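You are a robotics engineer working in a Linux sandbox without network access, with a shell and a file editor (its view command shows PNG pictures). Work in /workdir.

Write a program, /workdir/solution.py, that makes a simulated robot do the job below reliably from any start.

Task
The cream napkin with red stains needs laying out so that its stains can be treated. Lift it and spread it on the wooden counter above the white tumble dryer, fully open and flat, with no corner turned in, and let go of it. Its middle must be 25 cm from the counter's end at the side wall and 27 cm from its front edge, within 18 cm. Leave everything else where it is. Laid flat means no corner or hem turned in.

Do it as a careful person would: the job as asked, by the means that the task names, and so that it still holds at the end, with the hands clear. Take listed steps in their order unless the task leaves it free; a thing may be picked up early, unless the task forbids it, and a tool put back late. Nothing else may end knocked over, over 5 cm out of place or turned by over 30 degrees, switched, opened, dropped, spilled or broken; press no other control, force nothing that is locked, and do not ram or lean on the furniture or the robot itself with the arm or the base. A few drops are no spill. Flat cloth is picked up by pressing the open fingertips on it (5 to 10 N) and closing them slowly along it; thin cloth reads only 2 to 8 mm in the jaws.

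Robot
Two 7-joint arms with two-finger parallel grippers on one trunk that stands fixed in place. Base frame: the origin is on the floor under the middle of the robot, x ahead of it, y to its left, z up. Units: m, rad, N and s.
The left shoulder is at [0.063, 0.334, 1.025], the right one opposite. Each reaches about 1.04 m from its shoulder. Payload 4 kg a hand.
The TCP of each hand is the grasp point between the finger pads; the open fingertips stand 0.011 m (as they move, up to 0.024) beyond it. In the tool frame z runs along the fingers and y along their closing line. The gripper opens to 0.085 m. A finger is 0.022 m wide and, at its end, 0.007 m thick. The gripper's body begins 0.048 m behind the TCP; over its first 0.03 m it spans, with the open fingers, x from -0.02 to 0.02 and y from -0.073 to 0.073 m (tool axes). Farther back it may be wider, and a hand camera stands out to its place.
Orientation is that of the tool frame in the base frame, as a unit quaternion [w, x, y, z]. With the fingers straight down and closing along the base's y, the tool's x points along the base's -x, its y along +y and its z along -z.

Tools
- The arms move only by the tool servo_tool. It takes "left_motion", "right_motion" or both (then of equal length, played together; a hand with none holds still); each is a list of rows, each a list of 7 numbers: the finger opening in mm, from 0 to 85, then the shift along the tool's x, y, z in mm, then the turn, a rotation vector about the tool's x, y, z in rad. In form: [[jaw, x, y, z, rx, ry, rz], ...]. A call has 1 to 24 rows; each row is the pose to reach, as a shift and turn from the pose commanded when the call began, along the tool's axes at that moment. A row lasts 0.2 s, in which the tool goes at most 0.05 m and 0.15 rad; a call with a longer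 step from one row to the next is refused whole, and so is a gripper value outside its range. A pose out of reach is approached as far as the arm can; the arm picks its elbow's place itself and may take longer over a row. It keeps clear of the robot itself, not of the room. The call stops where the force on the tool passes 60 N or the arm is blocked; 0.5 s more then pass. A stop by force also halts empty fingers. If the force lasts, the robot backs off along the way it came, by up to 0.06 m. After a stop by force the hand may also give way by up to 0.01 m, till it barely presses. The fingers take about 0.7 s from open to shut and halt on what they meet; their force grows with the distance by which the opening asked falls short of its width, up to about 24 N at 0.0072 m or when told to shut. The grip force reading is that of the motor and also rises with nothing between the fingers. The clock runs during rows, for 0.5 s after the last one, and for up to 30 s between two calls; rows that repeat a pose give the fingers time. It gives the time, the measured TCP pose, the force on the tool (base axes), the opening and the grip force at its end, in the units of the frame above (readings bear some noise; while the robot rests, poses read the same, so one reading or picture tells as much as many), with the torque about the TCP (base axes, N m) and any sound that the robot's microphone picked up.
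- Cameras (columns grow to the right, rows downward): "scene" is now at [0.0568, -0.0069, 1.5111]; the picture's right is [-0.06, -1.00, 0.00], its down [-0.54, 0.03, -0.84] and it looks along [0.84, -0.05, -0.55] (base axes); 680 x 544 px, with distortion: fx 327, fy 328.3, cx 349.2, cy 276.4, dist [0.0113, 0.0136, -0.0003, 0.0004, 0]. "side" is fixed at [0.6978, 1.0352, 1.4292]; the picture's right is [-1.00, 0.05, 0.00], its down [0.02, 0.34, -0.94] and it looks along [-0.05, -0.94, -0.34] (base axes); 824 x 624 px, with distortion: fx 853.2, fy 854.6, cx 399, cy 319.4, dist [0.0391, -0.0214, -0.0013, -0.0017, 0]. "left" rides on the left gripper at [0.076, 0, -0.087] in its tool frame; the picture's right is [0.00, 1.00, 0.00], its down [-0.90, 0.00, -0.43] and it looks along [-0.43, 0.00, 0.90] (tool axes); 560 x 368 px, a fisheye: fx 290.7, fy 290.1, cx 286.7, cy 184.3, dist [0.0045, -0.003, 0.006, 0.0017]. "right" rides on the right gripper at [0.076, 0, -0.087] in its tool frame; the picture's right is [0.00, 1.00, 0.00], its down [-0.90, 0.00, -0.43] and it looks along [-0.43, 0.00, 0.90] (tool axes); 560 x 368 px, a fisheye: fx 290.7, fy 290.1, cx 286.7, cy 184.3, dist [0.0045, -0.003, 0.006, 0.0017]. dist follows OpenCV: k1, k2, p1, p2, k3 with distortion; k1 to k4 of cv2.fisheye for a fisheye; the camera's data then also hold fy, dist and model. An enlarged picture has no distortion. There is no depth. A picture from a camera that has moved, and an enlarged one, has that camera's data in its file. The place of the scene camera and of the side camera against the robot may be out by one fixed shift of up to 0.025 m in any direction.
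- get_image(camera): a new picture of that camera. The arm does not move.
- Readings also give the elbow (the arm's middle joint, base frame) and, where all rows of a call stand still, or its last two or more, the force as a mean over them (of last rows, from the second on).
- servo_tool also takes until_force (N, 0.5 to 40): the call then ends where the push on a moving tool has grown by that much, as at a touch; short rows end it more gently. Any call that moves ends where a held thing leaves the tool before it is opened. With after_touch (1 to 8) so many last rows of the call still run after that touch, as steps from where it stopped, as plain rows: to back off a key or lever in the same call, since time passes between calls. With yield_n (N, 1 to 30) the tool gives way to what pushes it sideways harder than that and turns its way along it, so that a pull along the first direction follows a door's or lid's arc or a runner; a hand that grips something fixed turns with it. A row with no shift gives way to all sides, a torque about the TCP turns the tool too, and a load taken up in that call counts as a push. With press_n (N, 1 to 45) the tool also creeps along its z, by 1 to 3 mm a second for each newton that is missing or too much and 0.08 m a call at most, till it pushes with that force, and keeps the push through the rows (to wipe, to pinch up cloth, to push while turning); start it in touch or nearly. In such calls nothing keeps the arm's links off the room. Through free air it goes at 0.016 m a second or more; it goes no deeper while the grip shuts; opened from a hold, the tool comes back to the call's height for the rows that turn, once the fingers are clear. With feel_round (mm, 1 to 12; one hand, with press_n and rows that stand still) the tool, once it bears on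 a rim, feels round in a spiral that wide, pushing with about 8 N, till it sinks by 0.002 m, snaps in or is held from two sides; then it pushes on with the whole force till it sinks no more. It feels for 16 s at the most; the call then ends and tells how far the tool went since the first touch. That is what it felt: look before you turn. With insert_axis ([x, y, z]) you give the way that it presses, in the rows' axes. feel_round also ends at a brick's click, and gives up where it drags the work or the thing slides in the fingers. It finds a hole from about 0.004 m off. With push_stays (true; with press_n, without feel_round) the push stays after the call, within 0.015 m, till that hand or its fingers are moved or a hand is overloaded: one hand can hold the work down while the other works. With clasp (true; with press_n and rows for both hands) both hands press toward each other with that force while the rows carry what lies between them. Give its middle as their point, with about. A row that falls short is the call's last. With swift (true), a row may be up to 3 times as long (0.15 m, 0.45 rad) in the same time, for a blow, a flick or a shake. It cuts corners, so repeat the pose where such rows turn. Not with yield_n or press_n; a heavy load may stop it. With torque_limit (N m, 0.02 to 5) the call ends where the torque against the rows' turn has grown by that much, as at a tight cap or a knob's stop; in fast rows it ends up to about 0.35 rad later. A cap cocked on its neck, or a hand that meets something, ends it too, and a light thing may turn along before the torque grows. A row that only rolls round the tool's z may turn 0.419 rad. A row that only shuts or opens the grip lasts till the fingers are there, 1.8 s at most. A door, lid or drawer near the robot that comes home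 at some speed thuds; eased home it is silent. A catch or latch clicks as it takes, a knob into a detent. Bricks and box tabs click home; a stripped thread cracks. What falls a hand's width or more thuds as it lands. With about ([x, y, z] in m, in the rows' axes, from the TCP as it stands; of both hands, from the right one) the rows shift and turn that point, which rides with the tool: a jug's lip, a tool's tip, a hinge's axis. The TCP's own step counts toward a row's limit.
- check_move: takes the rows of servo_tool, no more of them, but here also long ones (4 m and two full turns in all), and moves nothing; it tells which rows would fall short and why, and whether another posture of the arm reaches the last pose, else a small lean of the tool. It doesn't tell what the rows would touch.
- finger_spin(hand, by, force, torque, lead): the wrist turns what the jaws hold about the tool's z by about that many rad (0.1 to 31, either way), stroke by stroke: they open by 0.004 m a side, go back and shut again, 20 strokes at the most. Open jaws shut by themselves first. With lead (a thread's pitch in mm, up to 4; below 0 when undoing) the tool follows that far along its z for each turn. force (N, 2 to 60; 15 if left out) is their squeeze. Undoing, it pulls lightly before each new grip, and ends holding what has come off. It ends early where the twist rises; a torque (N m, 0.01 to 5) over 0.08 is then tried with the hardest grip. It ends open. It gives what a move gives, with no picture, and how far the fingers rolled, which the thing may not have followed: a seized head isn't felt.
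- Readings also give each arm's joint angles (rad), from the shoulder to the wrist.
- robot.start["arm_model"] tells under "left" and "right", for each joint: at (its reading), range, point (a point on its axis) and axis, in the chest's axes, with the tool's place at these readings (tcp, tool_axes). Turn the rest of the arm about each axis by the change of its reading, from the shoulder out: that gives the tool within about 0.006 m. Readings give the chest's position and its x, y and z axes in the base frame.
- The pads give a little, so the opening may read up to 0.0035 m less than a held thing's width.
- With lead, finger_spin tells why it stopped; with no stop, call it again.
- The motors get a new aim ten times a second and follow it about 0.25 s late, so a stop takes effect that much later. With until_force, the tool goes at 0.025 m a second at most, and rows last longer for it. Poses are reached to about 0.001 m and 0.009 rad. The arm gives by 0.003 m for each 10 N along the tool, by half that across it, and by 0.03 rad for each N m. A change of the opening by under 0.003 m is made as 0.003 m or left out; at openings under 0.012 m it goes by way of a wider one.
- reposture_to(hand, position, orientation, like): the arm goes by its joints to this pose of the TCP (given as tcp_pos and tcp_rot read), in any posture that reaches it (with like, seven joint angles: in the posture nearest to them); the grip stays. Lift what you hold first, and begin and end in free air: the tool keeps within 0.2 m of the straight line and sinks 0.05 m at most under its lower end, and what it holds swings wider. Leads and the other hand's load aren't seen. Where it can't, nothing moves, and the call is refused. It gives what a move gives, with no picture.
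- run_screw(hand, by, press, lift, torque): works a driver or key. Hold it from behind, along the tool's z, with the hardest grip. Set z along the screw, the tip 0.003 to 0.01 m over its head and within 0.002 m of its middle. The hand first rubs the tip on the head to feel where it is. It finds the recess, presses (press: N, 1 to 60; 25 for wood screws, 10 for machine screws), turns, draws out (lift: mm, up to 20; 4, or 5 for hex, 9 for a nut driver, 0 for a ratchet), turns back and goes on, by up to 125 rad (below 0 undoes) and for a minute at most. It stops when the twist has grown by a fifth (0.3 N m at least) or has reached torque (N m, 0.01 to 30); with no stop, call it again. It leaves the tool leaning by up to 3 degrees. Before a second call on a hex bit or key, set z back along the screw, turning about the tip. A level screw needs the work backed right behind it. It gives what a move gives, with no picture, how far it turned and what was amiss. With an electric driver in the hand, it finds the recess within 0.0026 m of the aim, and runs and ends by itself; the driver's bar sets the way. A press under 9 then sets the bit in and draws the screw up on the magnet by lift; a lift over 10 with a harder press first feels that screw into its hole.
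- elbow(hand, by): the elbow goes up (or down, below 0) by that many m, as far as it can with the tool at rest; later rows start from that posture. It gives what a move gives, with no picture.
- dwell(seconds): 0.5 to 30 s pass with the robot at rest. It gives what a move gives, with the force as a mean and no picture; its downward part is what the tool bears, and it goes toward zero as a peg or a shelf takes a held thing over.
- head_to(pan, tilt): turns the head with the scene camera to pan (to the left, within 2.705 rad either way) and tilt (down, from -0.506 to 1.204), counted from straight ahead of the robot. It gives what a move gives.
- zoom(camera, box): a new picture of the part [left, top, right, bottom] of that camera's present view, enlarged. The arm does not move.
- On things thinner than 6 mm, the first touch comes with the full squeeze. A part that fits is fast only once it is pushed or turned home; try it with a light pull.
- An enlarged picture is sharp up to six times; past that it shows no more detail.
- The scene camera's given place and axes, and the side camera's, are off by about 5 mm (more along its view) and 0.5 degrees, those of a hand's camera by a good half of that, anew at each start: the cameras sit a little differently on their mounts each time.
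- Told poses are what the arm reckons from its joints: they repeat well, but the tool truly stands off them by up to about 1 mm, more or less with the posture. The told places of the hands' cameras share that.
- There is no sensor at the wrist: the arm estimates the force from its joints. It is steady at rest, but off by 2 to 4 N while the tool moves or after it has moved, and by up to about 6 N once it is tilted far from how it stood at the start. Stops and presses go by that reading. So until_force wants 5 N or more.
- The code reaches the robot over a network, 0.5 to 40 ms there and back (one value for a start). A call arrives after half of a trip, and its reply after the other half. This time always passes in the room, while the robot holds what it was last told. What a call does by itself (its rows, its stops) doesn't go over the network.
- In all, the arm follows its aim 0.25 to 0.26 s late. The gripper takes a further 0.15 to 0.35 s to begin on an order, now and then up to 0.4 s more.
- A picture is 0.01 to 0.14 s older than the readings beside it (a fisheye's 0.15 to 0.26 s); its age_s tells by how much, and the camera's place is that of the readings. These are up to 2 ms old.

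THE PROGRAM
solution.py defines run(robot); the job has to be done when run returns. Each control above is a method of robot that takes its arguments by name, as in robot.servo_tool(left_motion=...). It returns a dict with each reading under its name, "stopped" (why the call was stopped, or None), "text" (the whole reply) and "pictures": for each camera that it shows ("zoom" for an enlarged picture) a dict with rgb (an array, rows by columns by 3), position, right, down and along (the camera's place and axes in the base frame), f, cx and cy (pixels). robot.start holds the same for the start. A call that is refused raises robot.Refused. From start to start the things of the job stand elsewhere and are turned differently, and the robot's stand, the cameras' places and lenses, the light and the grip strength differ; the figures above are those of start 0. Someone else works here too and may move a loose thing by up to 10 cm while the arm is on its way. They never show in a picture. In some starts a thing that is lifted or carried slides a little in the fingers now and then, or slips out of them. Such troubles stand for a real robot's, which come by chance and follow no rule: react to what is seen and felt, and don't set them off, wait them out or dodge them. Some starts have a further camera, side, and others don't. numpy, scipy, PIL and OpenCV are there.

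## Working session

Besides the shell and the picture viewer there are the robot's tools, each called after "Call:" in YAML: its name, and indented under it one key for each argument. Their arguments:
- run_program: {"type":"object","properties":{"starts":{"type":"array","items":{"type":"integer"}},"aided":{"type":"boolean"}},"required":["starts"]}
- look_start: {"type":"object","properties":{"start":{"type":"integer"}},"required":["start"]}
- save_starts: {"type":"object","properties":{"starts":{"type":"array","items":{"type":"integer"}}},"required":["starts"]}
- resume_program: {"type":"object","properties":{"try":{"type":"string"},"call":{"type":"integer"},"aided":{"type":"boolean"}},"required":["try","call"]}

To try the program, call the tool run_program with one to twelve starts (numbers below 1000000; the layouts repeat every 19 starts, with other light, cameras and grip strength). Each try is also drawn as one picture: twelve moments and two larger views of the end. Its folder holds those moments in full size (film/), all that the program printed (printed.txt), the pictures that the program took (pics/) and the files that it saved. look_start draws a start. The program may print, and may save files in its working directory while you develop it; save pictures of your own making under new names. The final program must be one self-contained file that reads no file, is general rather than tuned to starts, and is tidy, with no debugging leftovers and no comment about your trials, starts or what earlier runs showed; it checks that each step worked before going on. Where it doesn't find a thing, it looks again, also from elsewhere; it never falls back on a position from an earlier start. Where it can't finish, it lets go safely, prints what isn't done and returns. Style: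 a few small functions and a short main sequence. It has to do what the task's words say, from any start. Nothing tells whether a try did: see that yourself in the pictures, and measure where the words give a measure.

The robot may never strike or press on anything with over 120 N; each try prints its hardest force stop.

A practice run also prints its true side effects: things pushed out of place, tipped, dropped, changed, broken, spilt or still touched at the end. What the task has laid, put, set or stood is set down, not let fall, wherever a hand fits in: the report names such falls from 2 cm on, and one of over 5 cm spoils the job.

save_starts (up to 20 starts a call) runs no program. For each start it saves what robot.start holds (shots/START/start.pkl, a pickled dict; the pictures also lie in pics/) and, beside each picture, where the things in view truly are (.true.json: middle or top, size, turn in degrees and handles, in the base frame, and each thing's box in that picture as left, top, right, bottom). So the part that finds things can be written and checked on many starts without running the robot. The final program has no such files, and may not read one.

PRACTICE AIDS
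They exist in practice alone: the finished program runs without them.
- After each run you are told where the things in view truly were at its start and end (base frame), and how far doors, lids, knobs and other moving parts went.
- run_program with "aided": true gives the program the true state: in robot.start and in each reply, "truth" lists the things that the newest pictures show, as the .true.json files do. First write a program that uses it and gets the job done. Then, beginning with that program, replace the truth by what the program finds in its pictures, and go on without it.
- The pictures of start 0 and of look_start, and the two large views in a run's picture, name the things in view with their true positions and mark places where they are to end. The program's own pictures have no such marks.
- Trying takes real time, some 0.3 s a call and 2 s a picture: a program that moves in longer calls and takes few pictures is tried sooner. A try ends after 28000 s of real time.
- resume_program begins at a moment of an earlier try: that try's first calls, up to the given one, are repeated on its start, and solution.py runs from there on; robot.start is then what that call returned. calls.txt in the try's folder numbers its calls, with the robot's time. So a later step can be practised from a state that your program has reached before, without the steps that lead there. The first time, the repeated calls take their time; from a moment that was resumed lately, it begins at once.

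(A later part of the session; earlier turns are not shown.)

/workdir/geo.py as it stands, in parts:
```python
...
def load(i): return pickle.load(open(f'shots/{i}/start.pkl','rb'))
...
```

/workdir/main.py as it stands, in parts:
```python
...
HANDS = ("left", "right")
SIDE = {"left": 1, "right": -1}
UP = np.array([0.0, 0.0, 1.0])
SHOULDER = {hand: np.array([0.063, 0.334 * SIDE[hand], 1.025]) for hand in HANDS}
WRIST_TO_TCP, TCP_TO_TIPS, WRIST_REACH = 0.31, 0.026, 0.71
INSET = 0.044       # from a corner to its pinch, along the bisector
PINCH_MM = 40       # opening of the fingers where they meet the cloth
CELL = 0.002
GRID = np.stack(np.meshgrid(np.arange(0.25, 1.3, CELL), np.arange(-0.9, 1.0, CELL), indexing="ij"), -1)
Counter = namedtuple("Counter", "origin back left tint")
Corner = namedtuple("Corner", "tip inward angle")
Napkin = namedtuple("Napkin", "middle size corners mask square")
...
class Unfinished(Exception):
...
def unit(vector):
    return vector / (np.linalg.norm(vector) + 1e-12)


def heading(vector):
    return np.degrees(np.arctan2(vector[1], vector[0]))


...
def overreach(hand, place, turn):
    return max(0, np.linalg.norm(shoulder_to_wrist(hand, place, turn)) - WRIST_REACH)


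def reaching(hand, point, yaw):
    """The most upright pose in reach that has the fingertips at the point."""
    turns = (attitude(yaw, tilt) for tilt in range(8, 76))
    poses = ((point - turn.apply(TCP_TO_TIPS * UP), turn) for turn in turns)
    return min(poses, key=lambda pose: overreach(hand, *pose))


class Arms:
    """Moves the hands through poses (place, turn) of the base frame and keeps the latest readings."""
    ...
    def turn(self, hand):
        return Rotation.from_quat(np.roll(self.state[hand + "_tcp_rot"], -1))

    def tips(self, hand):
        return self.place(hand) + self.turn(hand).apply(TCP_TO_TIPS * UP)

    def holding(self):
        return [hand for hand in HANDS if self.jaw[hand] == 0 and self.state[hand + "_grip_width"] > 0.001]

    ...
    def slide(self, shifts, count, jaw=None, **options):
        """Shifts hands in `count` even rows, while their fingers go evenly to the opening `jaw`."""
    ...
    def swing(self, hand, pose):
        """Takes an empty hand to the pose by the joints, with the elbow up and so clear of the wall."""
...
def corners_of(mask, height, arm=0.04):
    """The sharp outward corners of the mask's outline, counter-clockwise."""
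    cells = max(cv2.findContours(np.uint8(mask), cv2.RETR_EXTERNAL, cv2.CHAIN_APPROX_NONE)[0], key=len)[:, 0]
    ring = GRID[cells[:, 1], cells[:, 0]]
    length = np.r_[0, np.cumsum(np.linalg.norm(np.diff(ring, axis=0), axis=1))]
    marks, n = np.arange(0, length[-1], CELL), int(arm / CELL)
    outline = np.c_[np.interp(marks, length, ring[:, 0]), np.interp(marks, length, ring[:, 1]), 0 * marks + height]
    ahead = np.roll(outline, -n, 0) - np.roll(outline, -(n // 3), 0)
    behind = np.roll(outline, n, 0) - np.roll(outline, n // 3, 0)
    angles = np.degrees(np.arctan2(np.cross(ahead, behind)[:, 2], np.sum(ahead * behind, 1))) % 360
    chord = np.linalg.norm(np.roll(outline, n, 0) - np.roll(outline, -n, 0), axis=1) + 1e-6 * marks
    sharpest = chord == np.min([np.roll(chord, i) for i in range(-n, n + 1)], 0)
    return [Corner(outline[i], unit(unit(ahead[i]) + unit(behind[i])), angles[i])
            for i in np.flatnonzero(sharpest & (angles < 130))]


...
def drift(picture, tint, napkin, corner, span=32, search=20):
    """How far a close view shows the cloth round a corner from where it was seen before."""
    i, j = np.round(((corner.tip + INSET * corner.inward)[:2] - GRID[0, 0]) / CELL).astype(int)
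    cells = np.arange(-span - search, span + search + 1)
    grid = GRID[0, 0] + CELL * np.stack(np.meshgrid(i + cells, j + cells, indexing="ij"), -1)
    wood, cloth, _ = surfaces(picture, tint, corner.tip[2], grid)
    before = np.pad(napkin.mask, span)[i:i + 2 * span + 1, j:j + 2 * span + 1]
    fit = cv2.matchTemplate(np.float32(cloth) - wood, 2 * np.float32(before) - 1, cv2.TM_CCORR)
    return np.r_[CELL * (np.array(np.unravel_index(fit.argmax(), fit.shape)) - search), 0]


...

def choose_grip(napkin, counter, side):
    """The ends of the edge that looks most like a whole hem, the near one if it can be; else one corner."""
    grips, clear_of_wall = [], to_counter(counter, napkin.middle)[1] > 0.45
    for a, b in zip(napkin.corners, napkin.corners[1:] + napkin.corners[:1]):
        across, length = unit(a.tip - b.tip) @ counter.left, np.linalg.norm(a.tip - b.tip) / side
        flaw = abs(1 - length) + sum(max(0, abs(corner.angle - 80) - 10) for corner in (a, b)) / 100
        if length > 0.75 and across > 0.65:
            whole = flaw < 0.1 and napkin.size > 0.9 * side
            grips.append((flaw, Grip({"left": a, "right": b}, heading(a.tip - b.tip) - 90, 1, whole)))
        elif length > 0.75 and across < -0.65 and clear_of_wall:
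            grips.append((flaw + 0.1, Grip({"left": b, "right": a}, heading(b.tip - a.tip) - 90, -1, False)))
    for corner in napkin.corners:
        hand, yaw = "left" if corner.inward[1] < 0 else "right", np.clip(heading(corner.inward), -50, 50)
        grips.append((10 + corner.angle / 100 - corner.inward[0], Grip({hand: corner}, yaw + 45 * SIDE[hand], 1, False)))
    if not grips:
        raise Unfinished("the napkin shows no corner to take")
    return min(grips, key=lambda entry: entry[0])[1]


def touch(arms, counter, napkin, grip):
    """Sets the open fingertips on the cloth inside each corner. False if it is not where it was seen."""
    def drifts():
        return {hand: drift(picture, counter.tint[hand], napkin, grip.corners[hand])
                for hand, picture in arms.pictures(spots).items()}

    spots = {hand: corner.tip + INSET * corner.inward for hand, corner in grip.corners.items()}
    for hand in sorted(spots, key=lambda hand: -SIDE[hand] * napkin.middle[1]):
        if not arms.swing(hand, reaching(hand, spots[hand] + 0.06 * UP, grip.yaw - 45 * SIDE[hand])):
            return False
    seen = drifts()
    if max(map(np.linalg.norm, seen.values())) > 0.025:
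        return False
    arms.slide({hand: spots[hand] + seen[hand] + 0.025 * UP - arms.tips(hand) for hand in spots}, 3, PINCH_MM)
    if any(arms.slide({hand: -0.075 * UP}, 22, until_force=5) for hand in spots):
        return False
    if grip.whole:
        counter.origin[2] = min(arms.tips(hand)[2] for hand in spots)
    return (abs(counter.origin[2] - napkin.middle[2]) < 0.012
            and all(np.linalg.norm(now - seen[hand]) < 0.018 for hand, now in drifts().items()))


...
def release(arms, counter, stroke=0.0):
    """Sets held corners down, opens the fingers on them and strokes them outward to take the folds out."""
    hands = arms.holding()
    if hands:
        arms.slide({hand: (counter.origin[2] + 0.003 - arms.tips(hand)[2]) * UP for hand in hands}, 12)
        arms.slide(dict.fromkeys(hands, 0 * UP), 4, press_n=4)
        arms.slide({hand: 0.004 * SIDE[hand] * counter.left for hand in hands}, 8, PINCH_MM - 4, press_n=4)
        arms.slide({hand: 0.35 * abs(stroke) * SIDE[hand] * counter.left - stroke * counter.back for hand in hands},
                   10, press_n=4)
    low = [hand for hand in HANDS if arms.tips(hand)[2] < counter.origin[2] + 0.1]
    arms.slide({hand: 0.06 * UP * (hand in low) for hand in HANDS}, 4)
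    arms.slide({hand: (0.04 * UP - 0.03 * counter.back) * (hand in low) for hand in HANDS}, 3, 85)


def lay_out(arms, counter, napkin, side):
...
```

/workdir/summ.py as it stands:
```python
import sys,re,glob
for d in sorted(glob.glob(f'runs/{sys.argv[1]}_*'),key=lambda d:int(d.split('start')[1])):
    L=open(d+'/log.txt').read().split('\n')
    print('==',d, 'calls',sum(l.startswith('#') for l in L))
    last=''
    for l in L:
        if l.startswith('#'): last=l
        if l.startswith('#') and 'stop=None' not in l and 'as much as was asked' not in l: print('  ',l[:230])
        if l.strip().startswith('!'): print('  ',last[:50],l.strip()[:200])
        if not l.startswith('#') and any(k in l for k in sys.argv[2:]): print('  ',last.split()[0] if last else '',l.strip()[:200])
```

View /workdir/runs/015_start101/film.png

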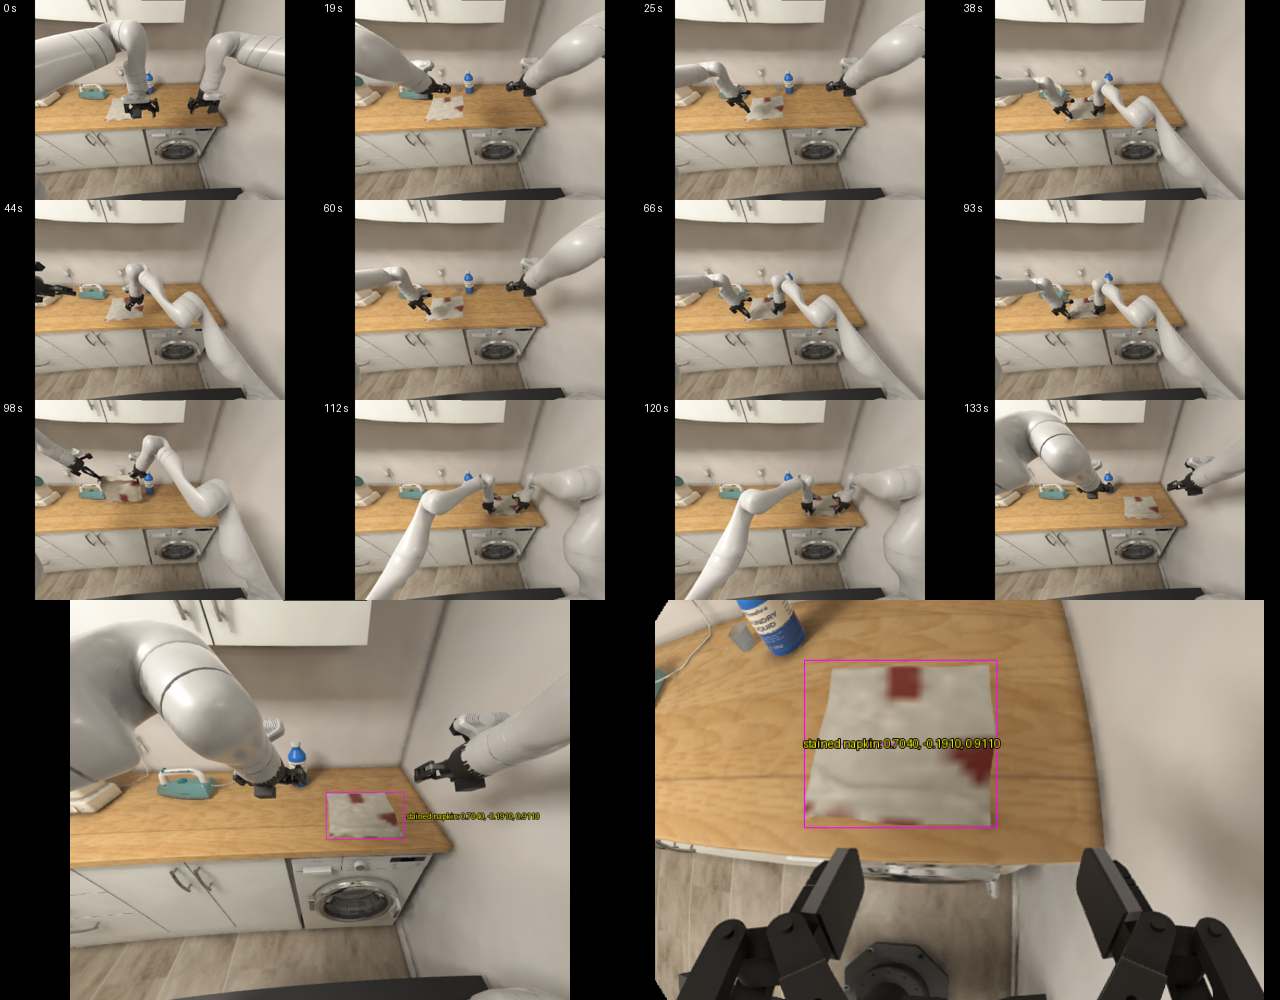

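```bash
cd /workdir && cat > fault.py <<'EOF'

# ======== fault injection (practice only)
_run2=run
_FAULTS=%FAULTS%
def run(robot):
    key=round(robot.start['left_tcp_pos'][0],4)
    kind=_FAULTS[key]; print('FAULT',kind)
    G=globals(); done=[]
    if kind.startswith('shift'):
        fn=G['find_napkin']
        d=np.array(eval(kind[5:])+(0,))
        def f(*a):
            n=fn(*a)
            if not done:
                done.append(1)
                return n._replace(middle=n.middle+d,corners=[c._replace(tip=c.tip+d) for c in n.corners],mask=np.roll(n.mask,(int(round(d[0]/CELL)),int(round(d[1]/CELL))),(0,1)))
            return n
        G['find_napkin']=f
    elif kind.startswith('open'):
        _,who,leg=kind.split('_'); mv=Arms.move; cnt=[0]
        def m(self,*a,**k):
            r=mv(self,*a,**k)
            if len(self.holding())==2:
                cnt[0]+=1
                if cnt[0]==int(leg):
                    hs=HANDS if who=='both' else [who]
                    self.slide(dict.fromkeys(hs,0*UP),1,30); self.slide(dict.fromkeys(hs,0*UP),1,0)
            return r
        Arms.move=m
    elif kind.startswith('miss'):
        who=kind.split('_')[1]; fn=G['pinch']
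        def f(arms,hands):
            if not done:
                done.append(1); arms.slide({who:0.02*UP},2); arms.slide({who:0*UP},1,0); arms.slide({who:-0.017*UP},4)
            return fn(arms,hands)
        G['pinch']=f
    _run2(robot)
EOF
cat > mkfault.py <<'EOF'
import sys,pickle
F={}
for a in sys.argv[1:]:
    s,k=a.split('=')
    F[round(pickle.load(open(f'shots/{s}/start.pkl','rb'))['left_tcp_pos'][0],4)]=k
assert len(F)==len(sys.argv)-1
open('solution.py','w').write(open('main.py').read()+open('dev.py').read()+open('fault.py').read().replace('%FAULTS%',repr(F)))
print(F)
EOF
ls shots; python mkfault.py "0=shift(0.04,-0.07)" "1=shift(0.02,0.09)" 3=miss_right 4=miss_left 7=open_right_2 11=open_left_1 && python -c "import solution"
```

```text
0
1
10
11
12
13
14
15
16
17
18
2
3
4
5
6
7
8
9
{0.3695: 'shift(0.04,-0.07)', 0.3641: 'shift(0.02,0.09)', 0.4218: 'miss_right', 0.3556: 'miss_left', 0.3655: 'open_right_2', 0.3414: 'open_left_1'}
```

Call:
run_program:
  starts: [0,1,3,4,7,11]
  aided: true

```text
start 0: the program ran to its end; ended at 112 s after 48 calls; force stops 0; side effects: none; picture: runs/016_start0/film.png
truly, at the start (base frame, m): stained napkin middle [0.722, 0.229, 0.91], its own corners [[0.858, 0.404, 0.911], [0.558, 0.365, 0.911], [0.59, 0.063, 0.911], [0.891, 0.102, 0.911]], 100% lying open; folding space top [0.771, -0.341, 0.91], turned -90.0 degrees
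truly, at the end (base frame, m): stained napkin middle [0.708, -0.279, 0.911], its own corners [[0.872, -0.13, 0.911], [0.571, -0.121, 0.911], [0.551, -0.416, 0.916], [0.852, -0.433, 0.912]], 100% lying open; folding space top [0.771, -0.341, 0.91], turned -90.0 degrees
truly, parts that move: tumble dryer water tank slides from 0 (shut) to 200 (open) mm: 0 at the start, 0 to 0 on the way, 0 at the end; iron heat dial turns from 0 (shut) to 270 (open) degrees: 0 at the start, 0 to 0 on the way, 0 at the end; tumble dryer program dial turns from 0 (shut) to 315 (open) degrees: -0 at the start, -0 to -0 on the way, -0 at the end; laundry cupboard right door turns from 0 (shut) to 100 (open) degrees: 0 at the start, 0 to 0 on the way, 0 at the end; tumble dryer power button slides from 0 (shut) to 2 (open) mm: -0 at the start, -0 to -0 on the way, -0 at the end; tumble dryer start button slides from 0 (shut) to 2 (open) mm: -0 at the start, -0 to -0 on the way, -0 at the end
FAULT shift(0.04,-0.07)
The napkin lies flat, its middle 7 cm from the place asked.

start 1: the program ran to its end; ended at 105 s after 48 calls; force stops 0; side effects: none; picture: runs/016_start1/film.png
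truly, at the start (base frame, m): stained napkin middle [0.727, 0.254, 0.91], its own corners [[0.869, 0.425, 0.911], [0.568, 0.396, 0.911], [0.59, 0.093, 0.911], [0.892, 0.121, 0.911]], 100% lying open; folding space top [0.756, -0.317, 0.91], turned -92.0 degrees; tumble dryer program dial middle [0.506, -0.212, 0.776], turned to -0.0 degrees (shut 0.0, open 315.0)
truly, at the end (base frame, m): stained napkin middle [0.695, -0.259, 0.911], its own corners [[0.857, -0.109, 0.911], [0.557, -0.102, 0.911], [0.539, -0.398, 0.912], [0.839, -0.412, 0.912]], 100% lying open; folding space top [0.756, -0.317, 0.91], turned -92.0 degrees
truly, parts that move: tumble dryer program dial turns from 0 (shut) to 315 (open) degrees: -0 at the start, -0 to -0 on the way, -0 at the end; iron heat dial turns from 0 (shut) to 270 (open) degrees: 0 at the start, 0 to 0 on the way, 0 at the end; tumble dryer water tank slides from 0 (shut) to 200 (open) mm: 0 at the start, 0 to 0 on the way, 0 at the end; laundry cupboard right door turns from 0 (shut) to 100 (open) degrees: 0 at the start, 0 to 0 on the way, 0 at the end; tumble dryer power button slides from 0 (shut) to 2 (open) mm: -0 at the start, -0 to -0 on the way, -0 at the end; tumble dryer start button slides from 0 (shut) to 2 (open) mm: -0 at the start, -0 to -0 on the way, -0 at the end
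FAULT shift(0.02,0.09)
The napkin lies flat, its middle 8 cm from the place asked.

start 3: the program ran to its end; ended at 132 s after 63 calls; force stops 0; side effects: none; picture: runs/016_start3/film.png
truly, at the start (base frame, m): stained napkin middle [0.682, 0.324, 0.91], its own corners [[0.797, 0.514, 0.911], [0.503, 0.44, 0.911], [0.572, 0.144, 0.911], [0.865, 0.218, 0.911]], 100% lying open; folding space top [0.798, -0.235, 0.91], turned -83.0 degrees; tumble dryer water tank middle [0.595, 0.021, 0.768], slid to 0.0 (shut 0.0, open 0.2); tumble dryer program dial middle [0.534, -0.17, 0.776], turned to -0.0 degrees (shut 0.0, open 315.0)
truly, at the end (base frame, m): stained napkin middle [0.728, -0.207, 0.911], its own corners [[0.875, -0.042, 0.911], [0.575, -0.065, 0.911], [0.587, -0.356, 0.912], [0.886, -0.346, 0.911]], 100% lying open; folding space top [0.798, -0.235, 0.91], turned -83.0 degrees
truly, parts that move: tumble dryer water tank slides from 0 (shut) to 200 (open) mm: 0 at the start, 0 to 0 on the way, 0 at the end; tumble dryer program dial turns from 0 (shut) to 315 (open) degrees: -0 at the start, -0 to -0 on the way, -0 at the end; iron heat dial turns from 0 (shut) to 270 (open) degrees: 0 at the start, 0 to 0 on the way, 0 at the end; laundry cupboard right door turns from 0 (shut) to 100 (open) degrees: 0 at the start, 0 to 0 on the way, 0 at the end; tumble dryer power button slides from 0 (shut) to 2 (open) mm: -0 at the start, -0 to -0 on the way, -0 at the end; tumble dryer start button slides from 0 (shut) to 2 (open) mm: -0 at the start, -0 to -0 on the way, -0 at the end
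FAULT miss_right
The napkin lies flat, its middle 7 cm from the place asked.

start 4: the program ran to its end; ended at 211 s after 94 calls; force stops 0; side effects: none; picture: runs/016_start4/film.png
truly, at the start (base frame, m): stained napkin middle [0.709, 0.317, 0.91], its own corners [[0.834, 0.501, 0.911], [0.537, 0.444, 0.911], [0.589, 0.144, 0.911], [0.886, 0.202, 0.911]], 100% lying open; folding space top [0.794, -0.248, 0.91], turned -87.0 degrees; utility light switch middle [0.209, -0.52, 1.15], turned to 20.0 degrees (shut 0.0, open 20.0); tumble dryer program dial middle [0.535, -0.168, 0.776], turned to -0.0 degrees (shut 0.0, open 315.0); tumble dryer power button middle [0.552, -0.322, 0.76], slid to -0.0 (shut 0.0, open 0.002)
truly, at the end (base frame, m): stained napkin middle [0.73, -0.192, 0.911], its own corners [[0.876, -0.026, 0.912], [0.575, -0.053, 0.913], [0.591, -0.347, 0.918], [0.888, -0.326, 0.912]], 100% lying open; folding space top [0.794, -0.248, 0.91], turned -87.0 degrees; utility light switch middle [0.209, -0.52, 1.15], turned to 20.0 degrees (shut 0.0, open 20.0)
truly, parts that move: utility light switch turns from 0 (shut) to 20 (open) degrees: 20 at the start, 20 to 20 on the way, 20 at the end; tumble dryer program dial turns from 0 (shut) to 315 (open) degrees: -0 at the start, -0 to -0 on the way, -0 at the end; tumble dryer power button slides from 0 (shut) to 2 (open) mm: -0 at the start, -0 to -0 on the way, -0 at the end; iron heat dial turns from 0 (shut) to 270 (open) degrees: 0 at the start, 0 to 0 on the way, 0 at the end; tumble dryer water tank slides from 0 (shut) to 200 (open) mm: 0 at the start, 0 to 0 on the way, 0 at the end; laundry cupboard right door turns from 0 (shut) to 100 (open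) degrees: 0 at the start, 0 to 0 on the way, 0 at the end; iron socket switch turns from 0 (shut) to 20 (open) degrees: 20 at the start, 20 to 20 on the way, 20 at the end; tumble dryer start button slides from 0 (shut) to 2 (open) mm: -0 at the start, -0 to -0 on the way, -0 at the end
FAULT miss_left
The napkin lies flat, its middle 8 cm from the place asked.

start 7: the program ran to its end; ended at 286 s after 127 calls; force stops 0; side effects: none; picture: runs/016_start7/film.png
truly, at the start (base frame, m): stained napkin middle [0.72, 0.28, 0.91], its own corners [[0.852, 0.458, 0.911], [0.553, 0.412, 0.911], [0.593, 0.111, 0.911], [0.892, 0.157, 0.911]], 100% lying open; folding space top [0.783, -0.288, 0.91], turned -89.0 degrees; utility light switch middle [0.187, -0.538, 1.15], turned to 20.0 degrees (shut 0.0, open 20.0); tumble dryer program dial middle [0.526, -0.198, 0.776], turned to -0.0 degrees (shut 0.0, open 315.0)
truly, at the end (base frame, m): stained napkin middle [0.709, -0.253, 0.911], its own corners [[0.851, -0.415, 0.911], [0.86, -0.116, 0.915], [0.574, -0.095, 0.917], [0.556, -0.386, 0.911]], 98% lying open; folding space top [0.783, -0.288, 0.91], turned -89.0 degrees; utility light switch middle [0.187, -0.538, 1.15], turned to 20.0 degrees (shut 0.0, open 20.0)
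truly, parts that move: utility light switch turns from 0 (shut) to 20 (open) degrees: 20 at the start, 20 to 20 on the way, 20 at the end; tumble dryer program dial turns from 0 (shut) to 315 (open) degrees: -0 at the start, -0 to -0 on the way, -0 at the end; iron heat dial turns from 0 (shut) to 270 (open) degrees: 0 at the start, 0 to 0 on the way, 0 at the end; tumble dryer water tank slides from 0 (shut) to 200 (open) mm: 0 at the start, 0 to 0 on the way, 0 at the end; laundry cupboard right door turns from 0 (shut) to 100 (open) degrees: 0 at the start, 0 to 0 on the way, 0 at the end
FAULT open_right_2
The napkin lies flat, its middle 7 cm from the place asked.

start 11: the program ran to its end; ended at 339 s after 160 calls; force stops 0; side effects: none; picture: runs/016_start11/film.png
truly, at the start (base frame, m): stained napkin middle [0.701, 0.356, 0.91], its own corners [[0.82, 0.544, 0.911], [0.525, 0.477, 0.911], [0.586, 0.179, 0.911], [0.881, 0.246, 0.911]], 100% lying open; folding space top [0.803, -0.206, 0.91], turned -85.0 degrees; utility light switch middle [0.227, -0.497, 1.15], turned to 20.0 degrees (shut 0.0, open 20.0); tumble dryer program dial middle [0.541, -0.134, 0.776], turned to -0.0 degrees (shut 0.0, open 315.0)
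truly, at the end (base frame, m): stained napkin middle [0.854, 0.126, 0.916], its own corners [[0.861, 0.336, 0.913], [0.786, 0.188, 0.913], [0.898, -0.075, 0.927], [0.705, 0.095, 0.911]], 52% lying open; folding space top [0.803, -0.206, 0.91], turned -85.0 degrees; utility light switch middle [0.227, -0.497, 1.15], turned to 20.0 degrees (shut 0.0, open 20.0)
truly, parts that move: utility light switch turns from 0 (shut) to 20 (open) degrees: 20 at the start, 20 to 20 on the way, 20 at the end; tumble dryer program dial turns from 0 (shut) to 315 (open) degrees: -0 at the start, -0 to -0 on the way, -0 at the end; iron heat dial turns from 0 (shut) to 270 (open) degrees: 0 at the start, 0 to 0 on the way, 0 at the end; tumble dryer water tank slides from 0 (shut) to 200 (open) mm: 0 at the start, 0 to 0 on the way, 0 at the end; laundry cupboard right door turns from 0 (shut) to 100 (open) degrees: 0 at the start, 0 to 0 on the way, 0 at the end; tumble dryer power button slides from 0 (shut) to 2 (open) mm: -0 at the start, -0 to -0 on the way, -0 at the end; tumble dryer start button slides from 0 (shut) to 2 (open) mm: -0 at the start, -0 to -0 on the way, -0 at the end; iron socket switch turns from 0 (shut) to 20 (open) degrees: 20 at the start, 20 to 20 on the way, 20 at the end
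FAULT open_left_1
Not done: the napkin does not lie flat in its place; its middle is 32 cm from it.
```

```bash
cd /workdir && python summ.py 016 find_napkin choose_grip touch: pinch: carry_and | cut -c1-190 | sed -n '/start4/,$p'
```

```text
== runs/016_start4 calls 94
   #6 > find_napkin: mid [0.709 0.313 0.914] size 0.295 sq True [0.597 0.144]/56/86 [0.882 0.204]/151/83 [0.83 0.49]/-122/75 [0.544 0.435]/-33/84
   #6 > choose_grip: {'left': array([0.544, 0.435]), 'right': array([0.597, 0.144])} yaw 10 way 1 whole True
   #17 > touch: True
   #23 > pinch: False
   #33 > find_napkin: mid [0.712 0.313 0.909] size 0.290 sq False [0.593 0.139]/64/51 [0.872 0.193]/147/84 [0.832 0.489]/-124/76 [0.546 0.422]/-26/86
   #33 > choose_grip: {'left': array([0.832, 0.489]), 'right': array([0.872, 0.193])} yaw 8 way -1 whole False
   #46 > touch: True
   #48 [105.0] slide<pinch<f servo_tool {'press_n': 7} stop=stopped in row 11 (left hand): the held thing left the tool; the commanded pose is now the measured one
   #50 > pinch: True
   #54 > carry_and_lay: True
   #59 [136.0] slide<release servo_tool {} stop=None ! left hand out of reach, approached as far as the arm can: row 2 (row 2: joint 4 at its end (1 is at the shoulder); short by 0.009 m and
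   #64 > find_napkin: mid [0.771 0.101 0.909] size 0.293 sq True [ 0.626 -0.043]/45/82 [ 0.918 -0.033]/139/81 [0.926 0.248]/-133/77 [0.63  0.244]/-41/82
   #64 > choose_grip: {'left': array([0.63 , 0.244]), 'right': array([ 0.626, -0.043])} yaw -1 way 1 whole True
   #77 > touch: True
   #80 > pinch: True
   #84 > carry_and_lay: True
   #94 > find_napkin: mid [ 0.733 -0.189  0.909] size 0.292 sq True [ 0.598 -0.342]/47/78 [ 0.886 -0.314]/141/87 [ 0.874 -0.034]/-131/81 [ 0.584 -0.05 ]/-36/80
== runs/016_start7 calls 127
   #6 > find_napkin: mid [0.717 0.28  0.911] size 0.299 sq True [0.595 0.112]/54/84 [0.886 0.158]/149/81 [0.846 0.456]/-124/76 [0.552 0.407]/-34/85
   #6 > choose_grip: {'left': array([0.552, 0.407]), 'right': array([0.595, 0.112])} yaw 8 way 1 whole True
   #17 > touch: True
   #20 > pinch: True
   #25 > carry_and_lay: False
   #39 > find_napkin: mid [0.703 0.119 0.909] size 0.216 sq False [ 0.772 -0.054]/109/77 [0.727 0.251]/-133/123 [0.585 0.287]/-38/68
   #39 > choose_grip: {'left': array([0.585, 0.287]), 'right': array([ 0.772, -0.054])} yaw 29 way 1 whole False
   #52 > touch: True
   #55 > pinch: True
   #58 > carry_and_lay: True
   #68 > find_napkin: mid [0.639 0.052 0.909] size 0.209 sq False [ 0.573 -0.132]/73/63 [0.784 0.046]/-179/74 [0.574 0.246]/-55/45
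   #68 > choose_grip: {'left': array([0.574, 0.246]), 'right': array([0.784, 0.046])} yaw 46 way -1 whole False
   #81 > touch: True
   #84 > pinch: True
   #87 > carry_and_lay: True
   #91 [211.2] slide<release servo_tool {'press_n': 4 ! left hand out of reach, approached as far as the arm can: row 10 (row 10: joint 4 at its end (1 is at the shoulder); short by 0.001 m 
   #92 [212.4] slide<release servo_tool {} stop=None ! left hand out of reach, approached as far as the arm can: row 1 (row 1: joint 4 at its end (1 is at the shoulder); short by 0.008 m and
   #97 > find_napkin: mid [0.764 0.065 0.909] size 0.285 sq False [ 0.626 -0.068]/39/87 [ 0.873 -0.081]/120/120 [0.894 0.19 ]/-104/74 [0.635 0.215]/-49/90
   #97 > choose_grip: {'left': array([0.635, 0.215]), 'right': array([ 0.626, -0.068])} yaw -2 way 1 whole True
   #110 > touch: True
   #113 > pinch: True
   #117 > carry_and_lay: True
   #127 > find_napkin: mid [ 0.717 -0.254  0.908] size 0.293 sq True [ 0.568 -0.388]/37/89 [ 0.857 -0.411]/131/73 [ 0.865 -0.118]/-131/81 [ 0.583 -0.096]/-47/86
== runs/016_start11 calls 160
   #6 > find_napkin: mid [0.695 0.356 0.917] size 0.294 sq True [0.585 0.182]/59/87 [0.868 0.25 ]/153/81 [0.81  0.536]/-120/74 [0.526 0.472]/-32/81
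   #6 > choose_grip: {'left': array([0.526, 0.472]), 'right': array([0.585, 0.182])} yaw 12 way 1 whole True
   #17 > touch: True
   #20 > pinch: True
   #23 > carry_and_lay: False
   #37 > find_napkin: mid [0.695 0.061 0.908] size 0.181 sq False [ 0.618 -0.11 ]/72/54 [0.788 0.118]/-174/114 [0.788 0.198]/-137/68 [0.693 0.185]/-64/117
   #37 > choose_grip: {'left': array([0.693, 0.185]), 'right': array([ 0.618, -0.11 ])} yaw -14 way 1 whole False
   #50 > touch: True
   #53 > pinch: True
   #56 > carry_and_lay: True
   #66 > find_napkin: mid [0.615 0.135 0.908] size 0.180 sq False [ 0.602 -0.08 ]/81/36 [0.632 0.312]/-106/70 [0.571 0.269]/-25/121
   #66 > choose_grip: {'left': array([0.632, 0.312]), 'right': array([ 0.602, -0.08 ])} yaw -4 way -1 whole False
   #79 > touch: True
   #82 > pinch: True
   #85 > carry_and_lay: True
   #89 [212.0] slide<release servo_tool {'press_n': 4 ! left hand out of reach, approached as far as the arm can: row 10 (row 10: joint 4 at its end (1 is at the shoulder); short by 0.002 m 
   #90 [212.9] slide<release servo_tool {} stop=None ! left hand out of reach, approached as far as the arm can: row 1 (row 1: joint 4 at its end (1 is at the shoulder); short by 0.008 m and
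   #95 > find_napkin: mid [0.848 0.137 0.908] size 0.218 sq False [0.713 0.098]/6/84 [ 0.91 -0.06]/84/33 [0.869 0.34 ]/-90/65
   #95 > choose_grip: {'left': array([0.869, 0.34 ]), 'right': array([0.713, 0.098])} yaw -33 way 1 whole False
   #100 reposture_to REFUSED it found no way there; nothing moved
   #102 [236.9] move<m<swing<touch servo_tool {} stop ! left hand out of reach, approached as far as the arm can: row 1 (row 1: joint 4 at its end (1 is at the shoulder); short by 0.019 m an
   #102 > touch: False
   #103 [239.3] slide<release servo_tool {} stop=None ! left hand out of reach, approached as far as the arm can: row 4 (row 4: joint 4 at its end (1 is at the shoulder); short by 0.016 m an
   #108 > find_napkin: mid [0.843 0.13  0.908] size 0.216 sq False [0.708 0.095]/8/81 [ 0.9   -0.065]/82/44 [0.862 0.332]/-91/68
   #108 > choose_grip: {'left': array([0.862, 0.332]), 'right': array([0.708, 0.095])} yaw -33 way 1 whole False
   #113 reposture_to REFUSED it found no way there; nothing moved
   #114 [258.3] move<m<swing<touch servo_tool {} stop ! left hand out of reach, approached as far as the arm can: row 24 (row 24: joint 4 at its end (1 is at the shoulder); short by 0.011 m 
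   #115 [259.4] move<m<swing<touch servo_tool {} stop ! left hand out of reach, approached as far as the arm can: row 1 (row 1: joint 4 at its end (1 is at the shoulder); short by 0.031 m an
   #115 > touch: False
   #116 [261.6] slide<release servo_tool {} stop=None ! left hand out of reach, approached as far as the arm can: row 4 (row 4: joint 4 at its end (1 is at the shoulder); short by 0.015 m an
   #121 > find_napkin: mid [0.843 0.129 0.908] size 0.217 sq False [0.709 0.095]/6/84 [ 0.901 -0.063]/83/39 [0.86  0.332]/-91/67
   #121 > choose_grip: {'left': array([0.86 , 0.332]), 'right': array([0.709, 0.095])} yaw -32 way 1 whole False
   #126 reposture_to REFUSED it found no way there; nothing moved
   #127 [280.6] move<m<swing<touch servo_tool {} stop ! left hand out of reach, approached as far as the arm can: row 24 (row 24: joint 4 at its end (1 is at the shoulder); short by 0.008 m 
   #128 [281.6] move<m<swing<touch servo_tool {} stop ! left hand out of reach, approached as far as the arm can: row 1 (row 1: joint 4 at its end (1 is at the shoulder); short by 0.028 m an
   #128 > touch: False
   #129 [283.9] slide<release servo_tool {} stop=None ! left hand out of reach, approached as far as the arm can: row 4 (row 4: joint 4 at its end (1 is at the shoulder); short by 0.015 m an
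   #134 > find_napkin: mid [0.843 0.129 0.908] size 0.217 sq False [0.71  0.093]/6/84 [ 0.902 -0.067]/80/44 [0.862 0.332]/-89/63
   #134 > choose_grip: {'left': array([0.862, 0.332]), 'right': array([0.71 , 0.093])} yaw -33 way 1 whole False
   #139 reposture_to REFUSED it found no way there; nothing moved
   #140 [303.1] move<m<swing<touch servo_tool {} stop ! left hand out of reach, approached as far as the arm can: row 24 (row 24: joint 4 at its end (1 is at the shoulder); short by 0.011 m 
   #141 [304.2] move<m<swing<touch servo_tool {} stop ! left hand out of reach, approached as far as the arm can: row 1 (row 1: joint 4 at its end (1 is at the shoulder); short by 0.031 m an
   #141 > touch: False
   #142 [306.4] slide<release servo_tool {} stop=None ! left hand out of reach, approached as far as the arm can: row 4 (row 4: joint 4 at its end (1 is at the shoulder); short by 0.015 m an
   #147 > find_napkin: mid [0.843 0.129 0.908] size 0.217 sq False [0.71  0.093]/6/84 [ 0.901 -0.07 ]/84/44 [0.862 0.332]/-91/67
   #147 > choose_grip: {'left': array([0.862, 0.332]), 'right': array([0.71 , 0.093])} yaw -32 way 1 whole False
   #152 reposture_to REFUSED it found no way there; nothing moved
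   #153 [325.4] move<m<swing<touch servo_tool {} stop ! left hand out of reach, approached as far as the arm can: row 24 (row 24: joint 4 at its end (1 is at the shoulder); short by 0.011 m 
   #154 [326.4] move<m<swing<touch servo_tool {} stop ! left hand out of reach, approached as far as the arm can: row 1 (row 1: joint 4 at its end (1 is at the shoulder); short by 0.031 m an
   #154 > touch: False
   #155 [329.1] slide<release servo_tool {} stop=None ! left hand out of reach, approached as far as the arm can: row 4 (row 4: joint 4 at its end (1 is at the shoulder); short by 0.008 m an
   #160 > find_napkin: mid [0.843 0.13  0.908] size 0.217 sq False [0.709 0.095]/8/87 [ 0.899 -0.066]/83/45 [0.869 0.329]/-90/65
```

View /workdir/runs/016_start11/film.png

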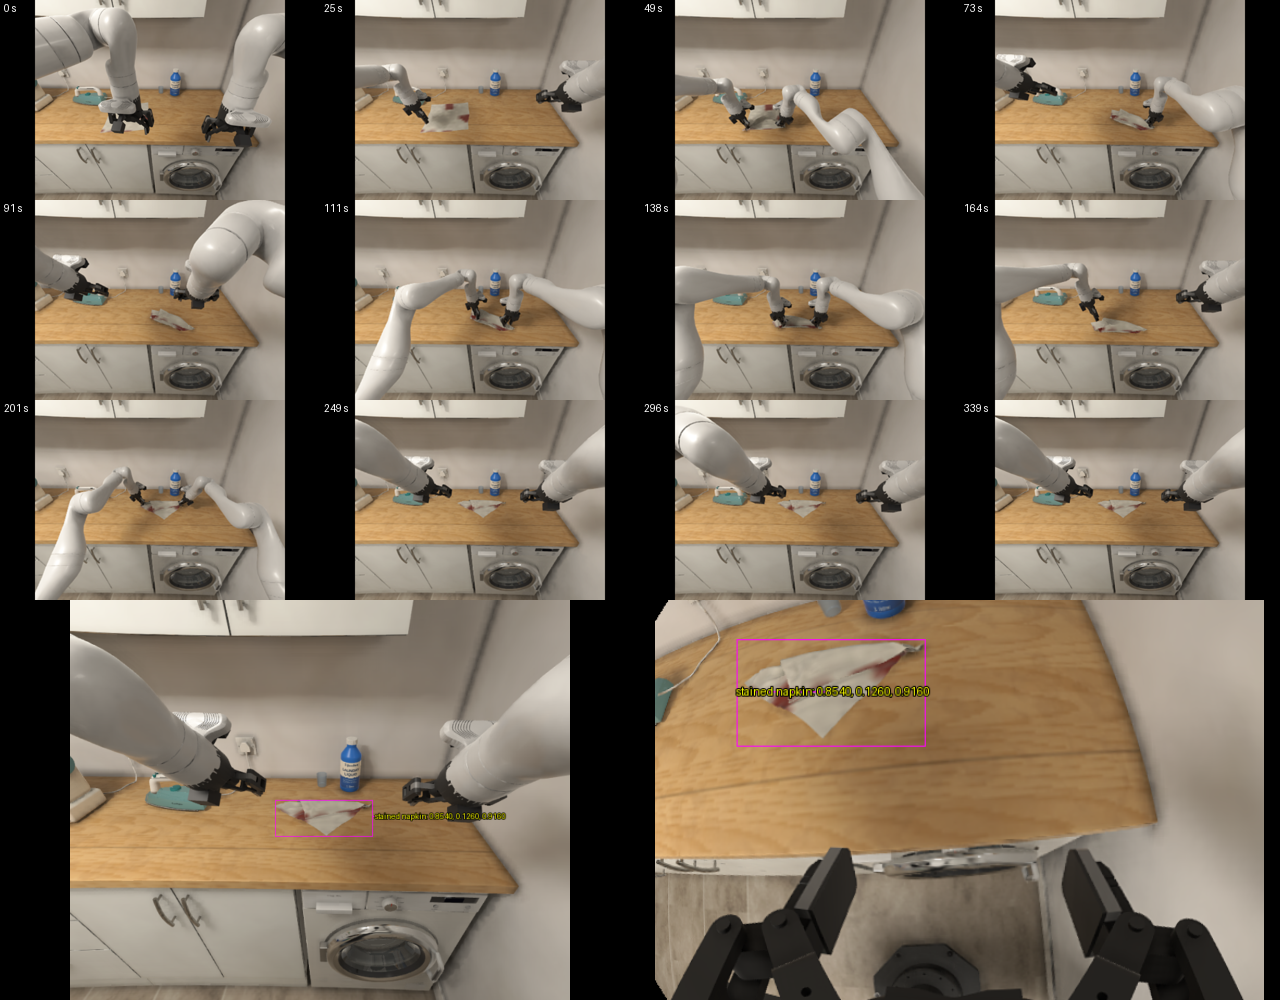

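View /workdir/runs/016_start7/film.png

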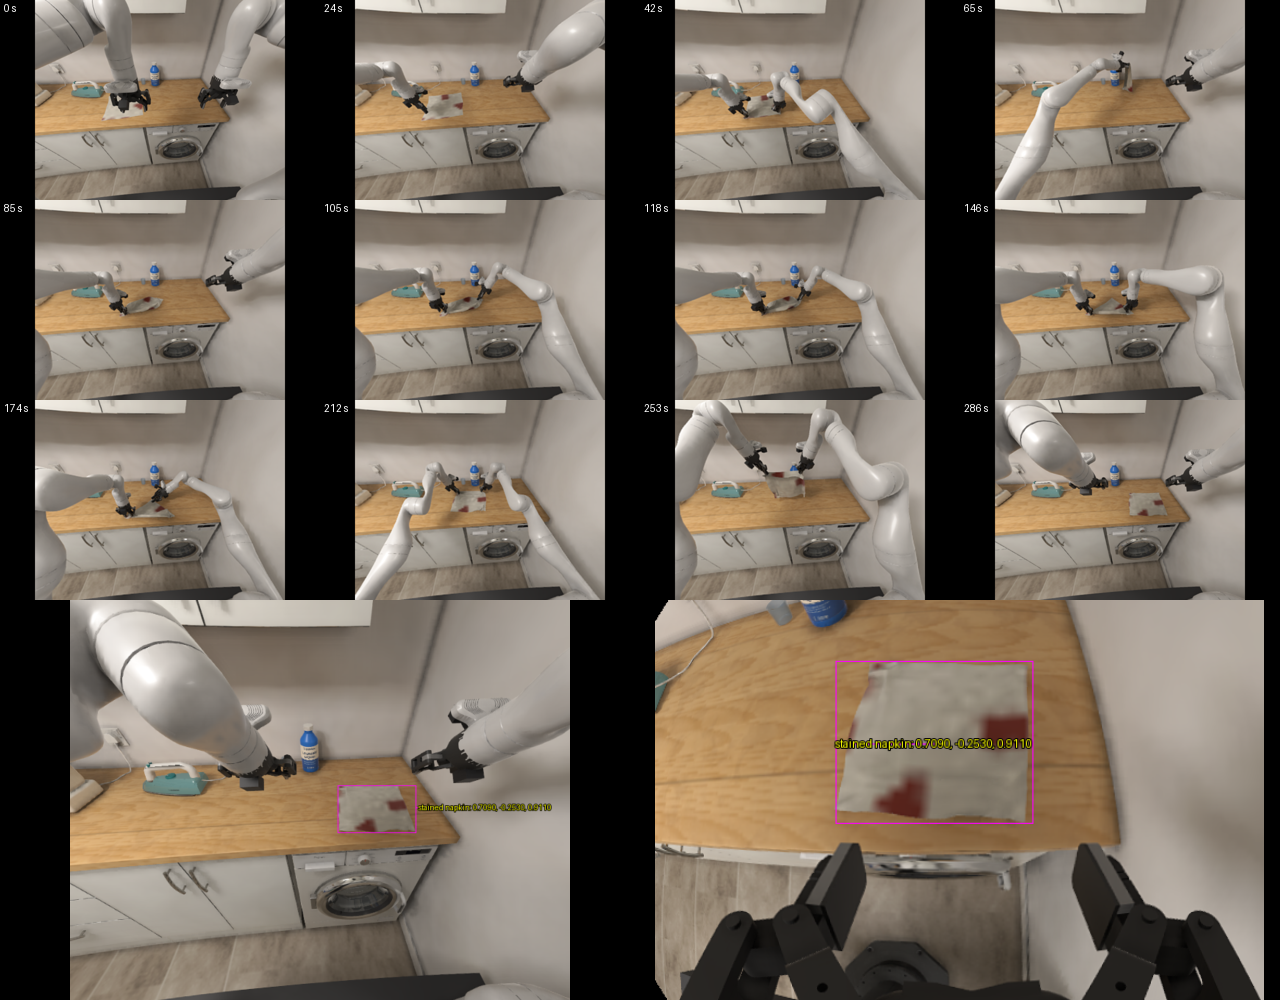

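```bash
cd /workdir && python - <<'EOF'
s=open('main.py').read()
s=s.replace('''def choose_grip(napkin, counter, side):
''','''def hover(hand, grip):
    """The hand's pose above its corner: slanted to the edge, but never far off the line of the arm."""
    spot = grip.corners[hand].spot
    bearing = heading(spot - SHOULDER[hand])
    return reaching(hand, spot + 0.06 * UP, np.clip(grip.yaw - 45 * SIDE[hand], bearing - 55, bearing + 55))


def choose_grip(napkin, counter, side):
''')
s=s.replace('''    if not grips:
        raise Unfinished("the napkin shows no corner to take")
    return min(grips, key=lambda entry: entry[0])[1]
''','''    for _, grip in sorted(grips, key=lambda entry: entry[0]):
        if not any(overreach(hand, *hover(hand, grip)) for hand in grip.corners):
            return grip
    raise Unfinished("the napkin shows no corner within reach")
''')
s=s.replace('''    spots = {hand: corner.tip + INSET * corner.inward for hand, corner in grip.corners.items()}
    for hand in sorted(spots, key=lambda hand: -SIDE[hand] * napkin.middle[1]):
        if not arms.swing(hand, reaching(hand, spots[hand] + 0.06 * UP, grip.yaw - 45 * SIDE[hand])):
            return False
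''','''    spots = {hand: corner.spot for hand, corner in grip.corners.items()}
    nearer_first = sorted(spots, key=lambda hand: -SIDE[hand] * napkin.middle[1])
    if not all(arms.swing(hand, hover(hand, grip)) for hand in nearer_first):
        return False
''')
s=s.replace('Corner = namedtuple("Corner", "tip inward angle")','Corner = namedtuple("Corner", "tip spot inward angle")')
s=s.replace('''    return [Corner(outline[i], unit(unit(ahead[i]) + unit(behind[i])), angles[i])
            for i in np.flatnonzero(sharpest & (angles < 130))]
''','''    inward = {i: unit(unit(ahead[i]) + unit(behind[i])) for i in np.flatnonzero(sharpest & (angles < 130))}
    return [Corner(outline[i], outline[i] + INSET * inward[i], inward[i], angles[i]) for i in inward]
''')
s=s.replace("np.round(((corner.tip + INSET * corner.inward)[:2] - GRID[0, 0]) / CELL)","np.round((corner.spot[:2] - GRID[0, 0]) / CELL)")
s=s.replace("INSET = 0.044       # from a corner to its pinch, along the bisector","INSET = 0.044       # from a corner's tip to the spot that is pinched, along the bisector")
s=s.replace('''    low = [hand for hand in HANDS if arms.tips(hand)[2] < counter.origin[2] + 0.1]
    arms.slide({hand: 0.06 * UP * (hand in low) for hand in HANDS}, 4)
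    arms.slide({hand: (0.04 * UP - 0.03 * counter.back) * (hand in low) for hand in HANDS}, 3, 85)
''','''    low = [hand for hand in HANDS if arms.tips(hand)[2] < counter.origin[2] + 0.1]
    away = {hand: -(arms.turn(hand).apply(0.055 * UP) + 0.015 * counter.back) * (hand in low) for hand in HANDS}
    arms.slide(away, 4)
    arms.slide(away, 3, 85)
''')
open('main.py','w').write(s)
EOF
python mkfault.py 11=open_left_1 6=open_left_3 2=open_right_1 5=open_both_2 8=open_both_1 9=open_right_3 && python -c "import solution"
```

```text
{0.3414: 'open_left_1', 0.367: 'open_left_3', 0.3693: 'open_right_1', 0.5396: 'open_both_2', 0.3592: 'open_both_1', 0.431: 'open_right_3'}
```

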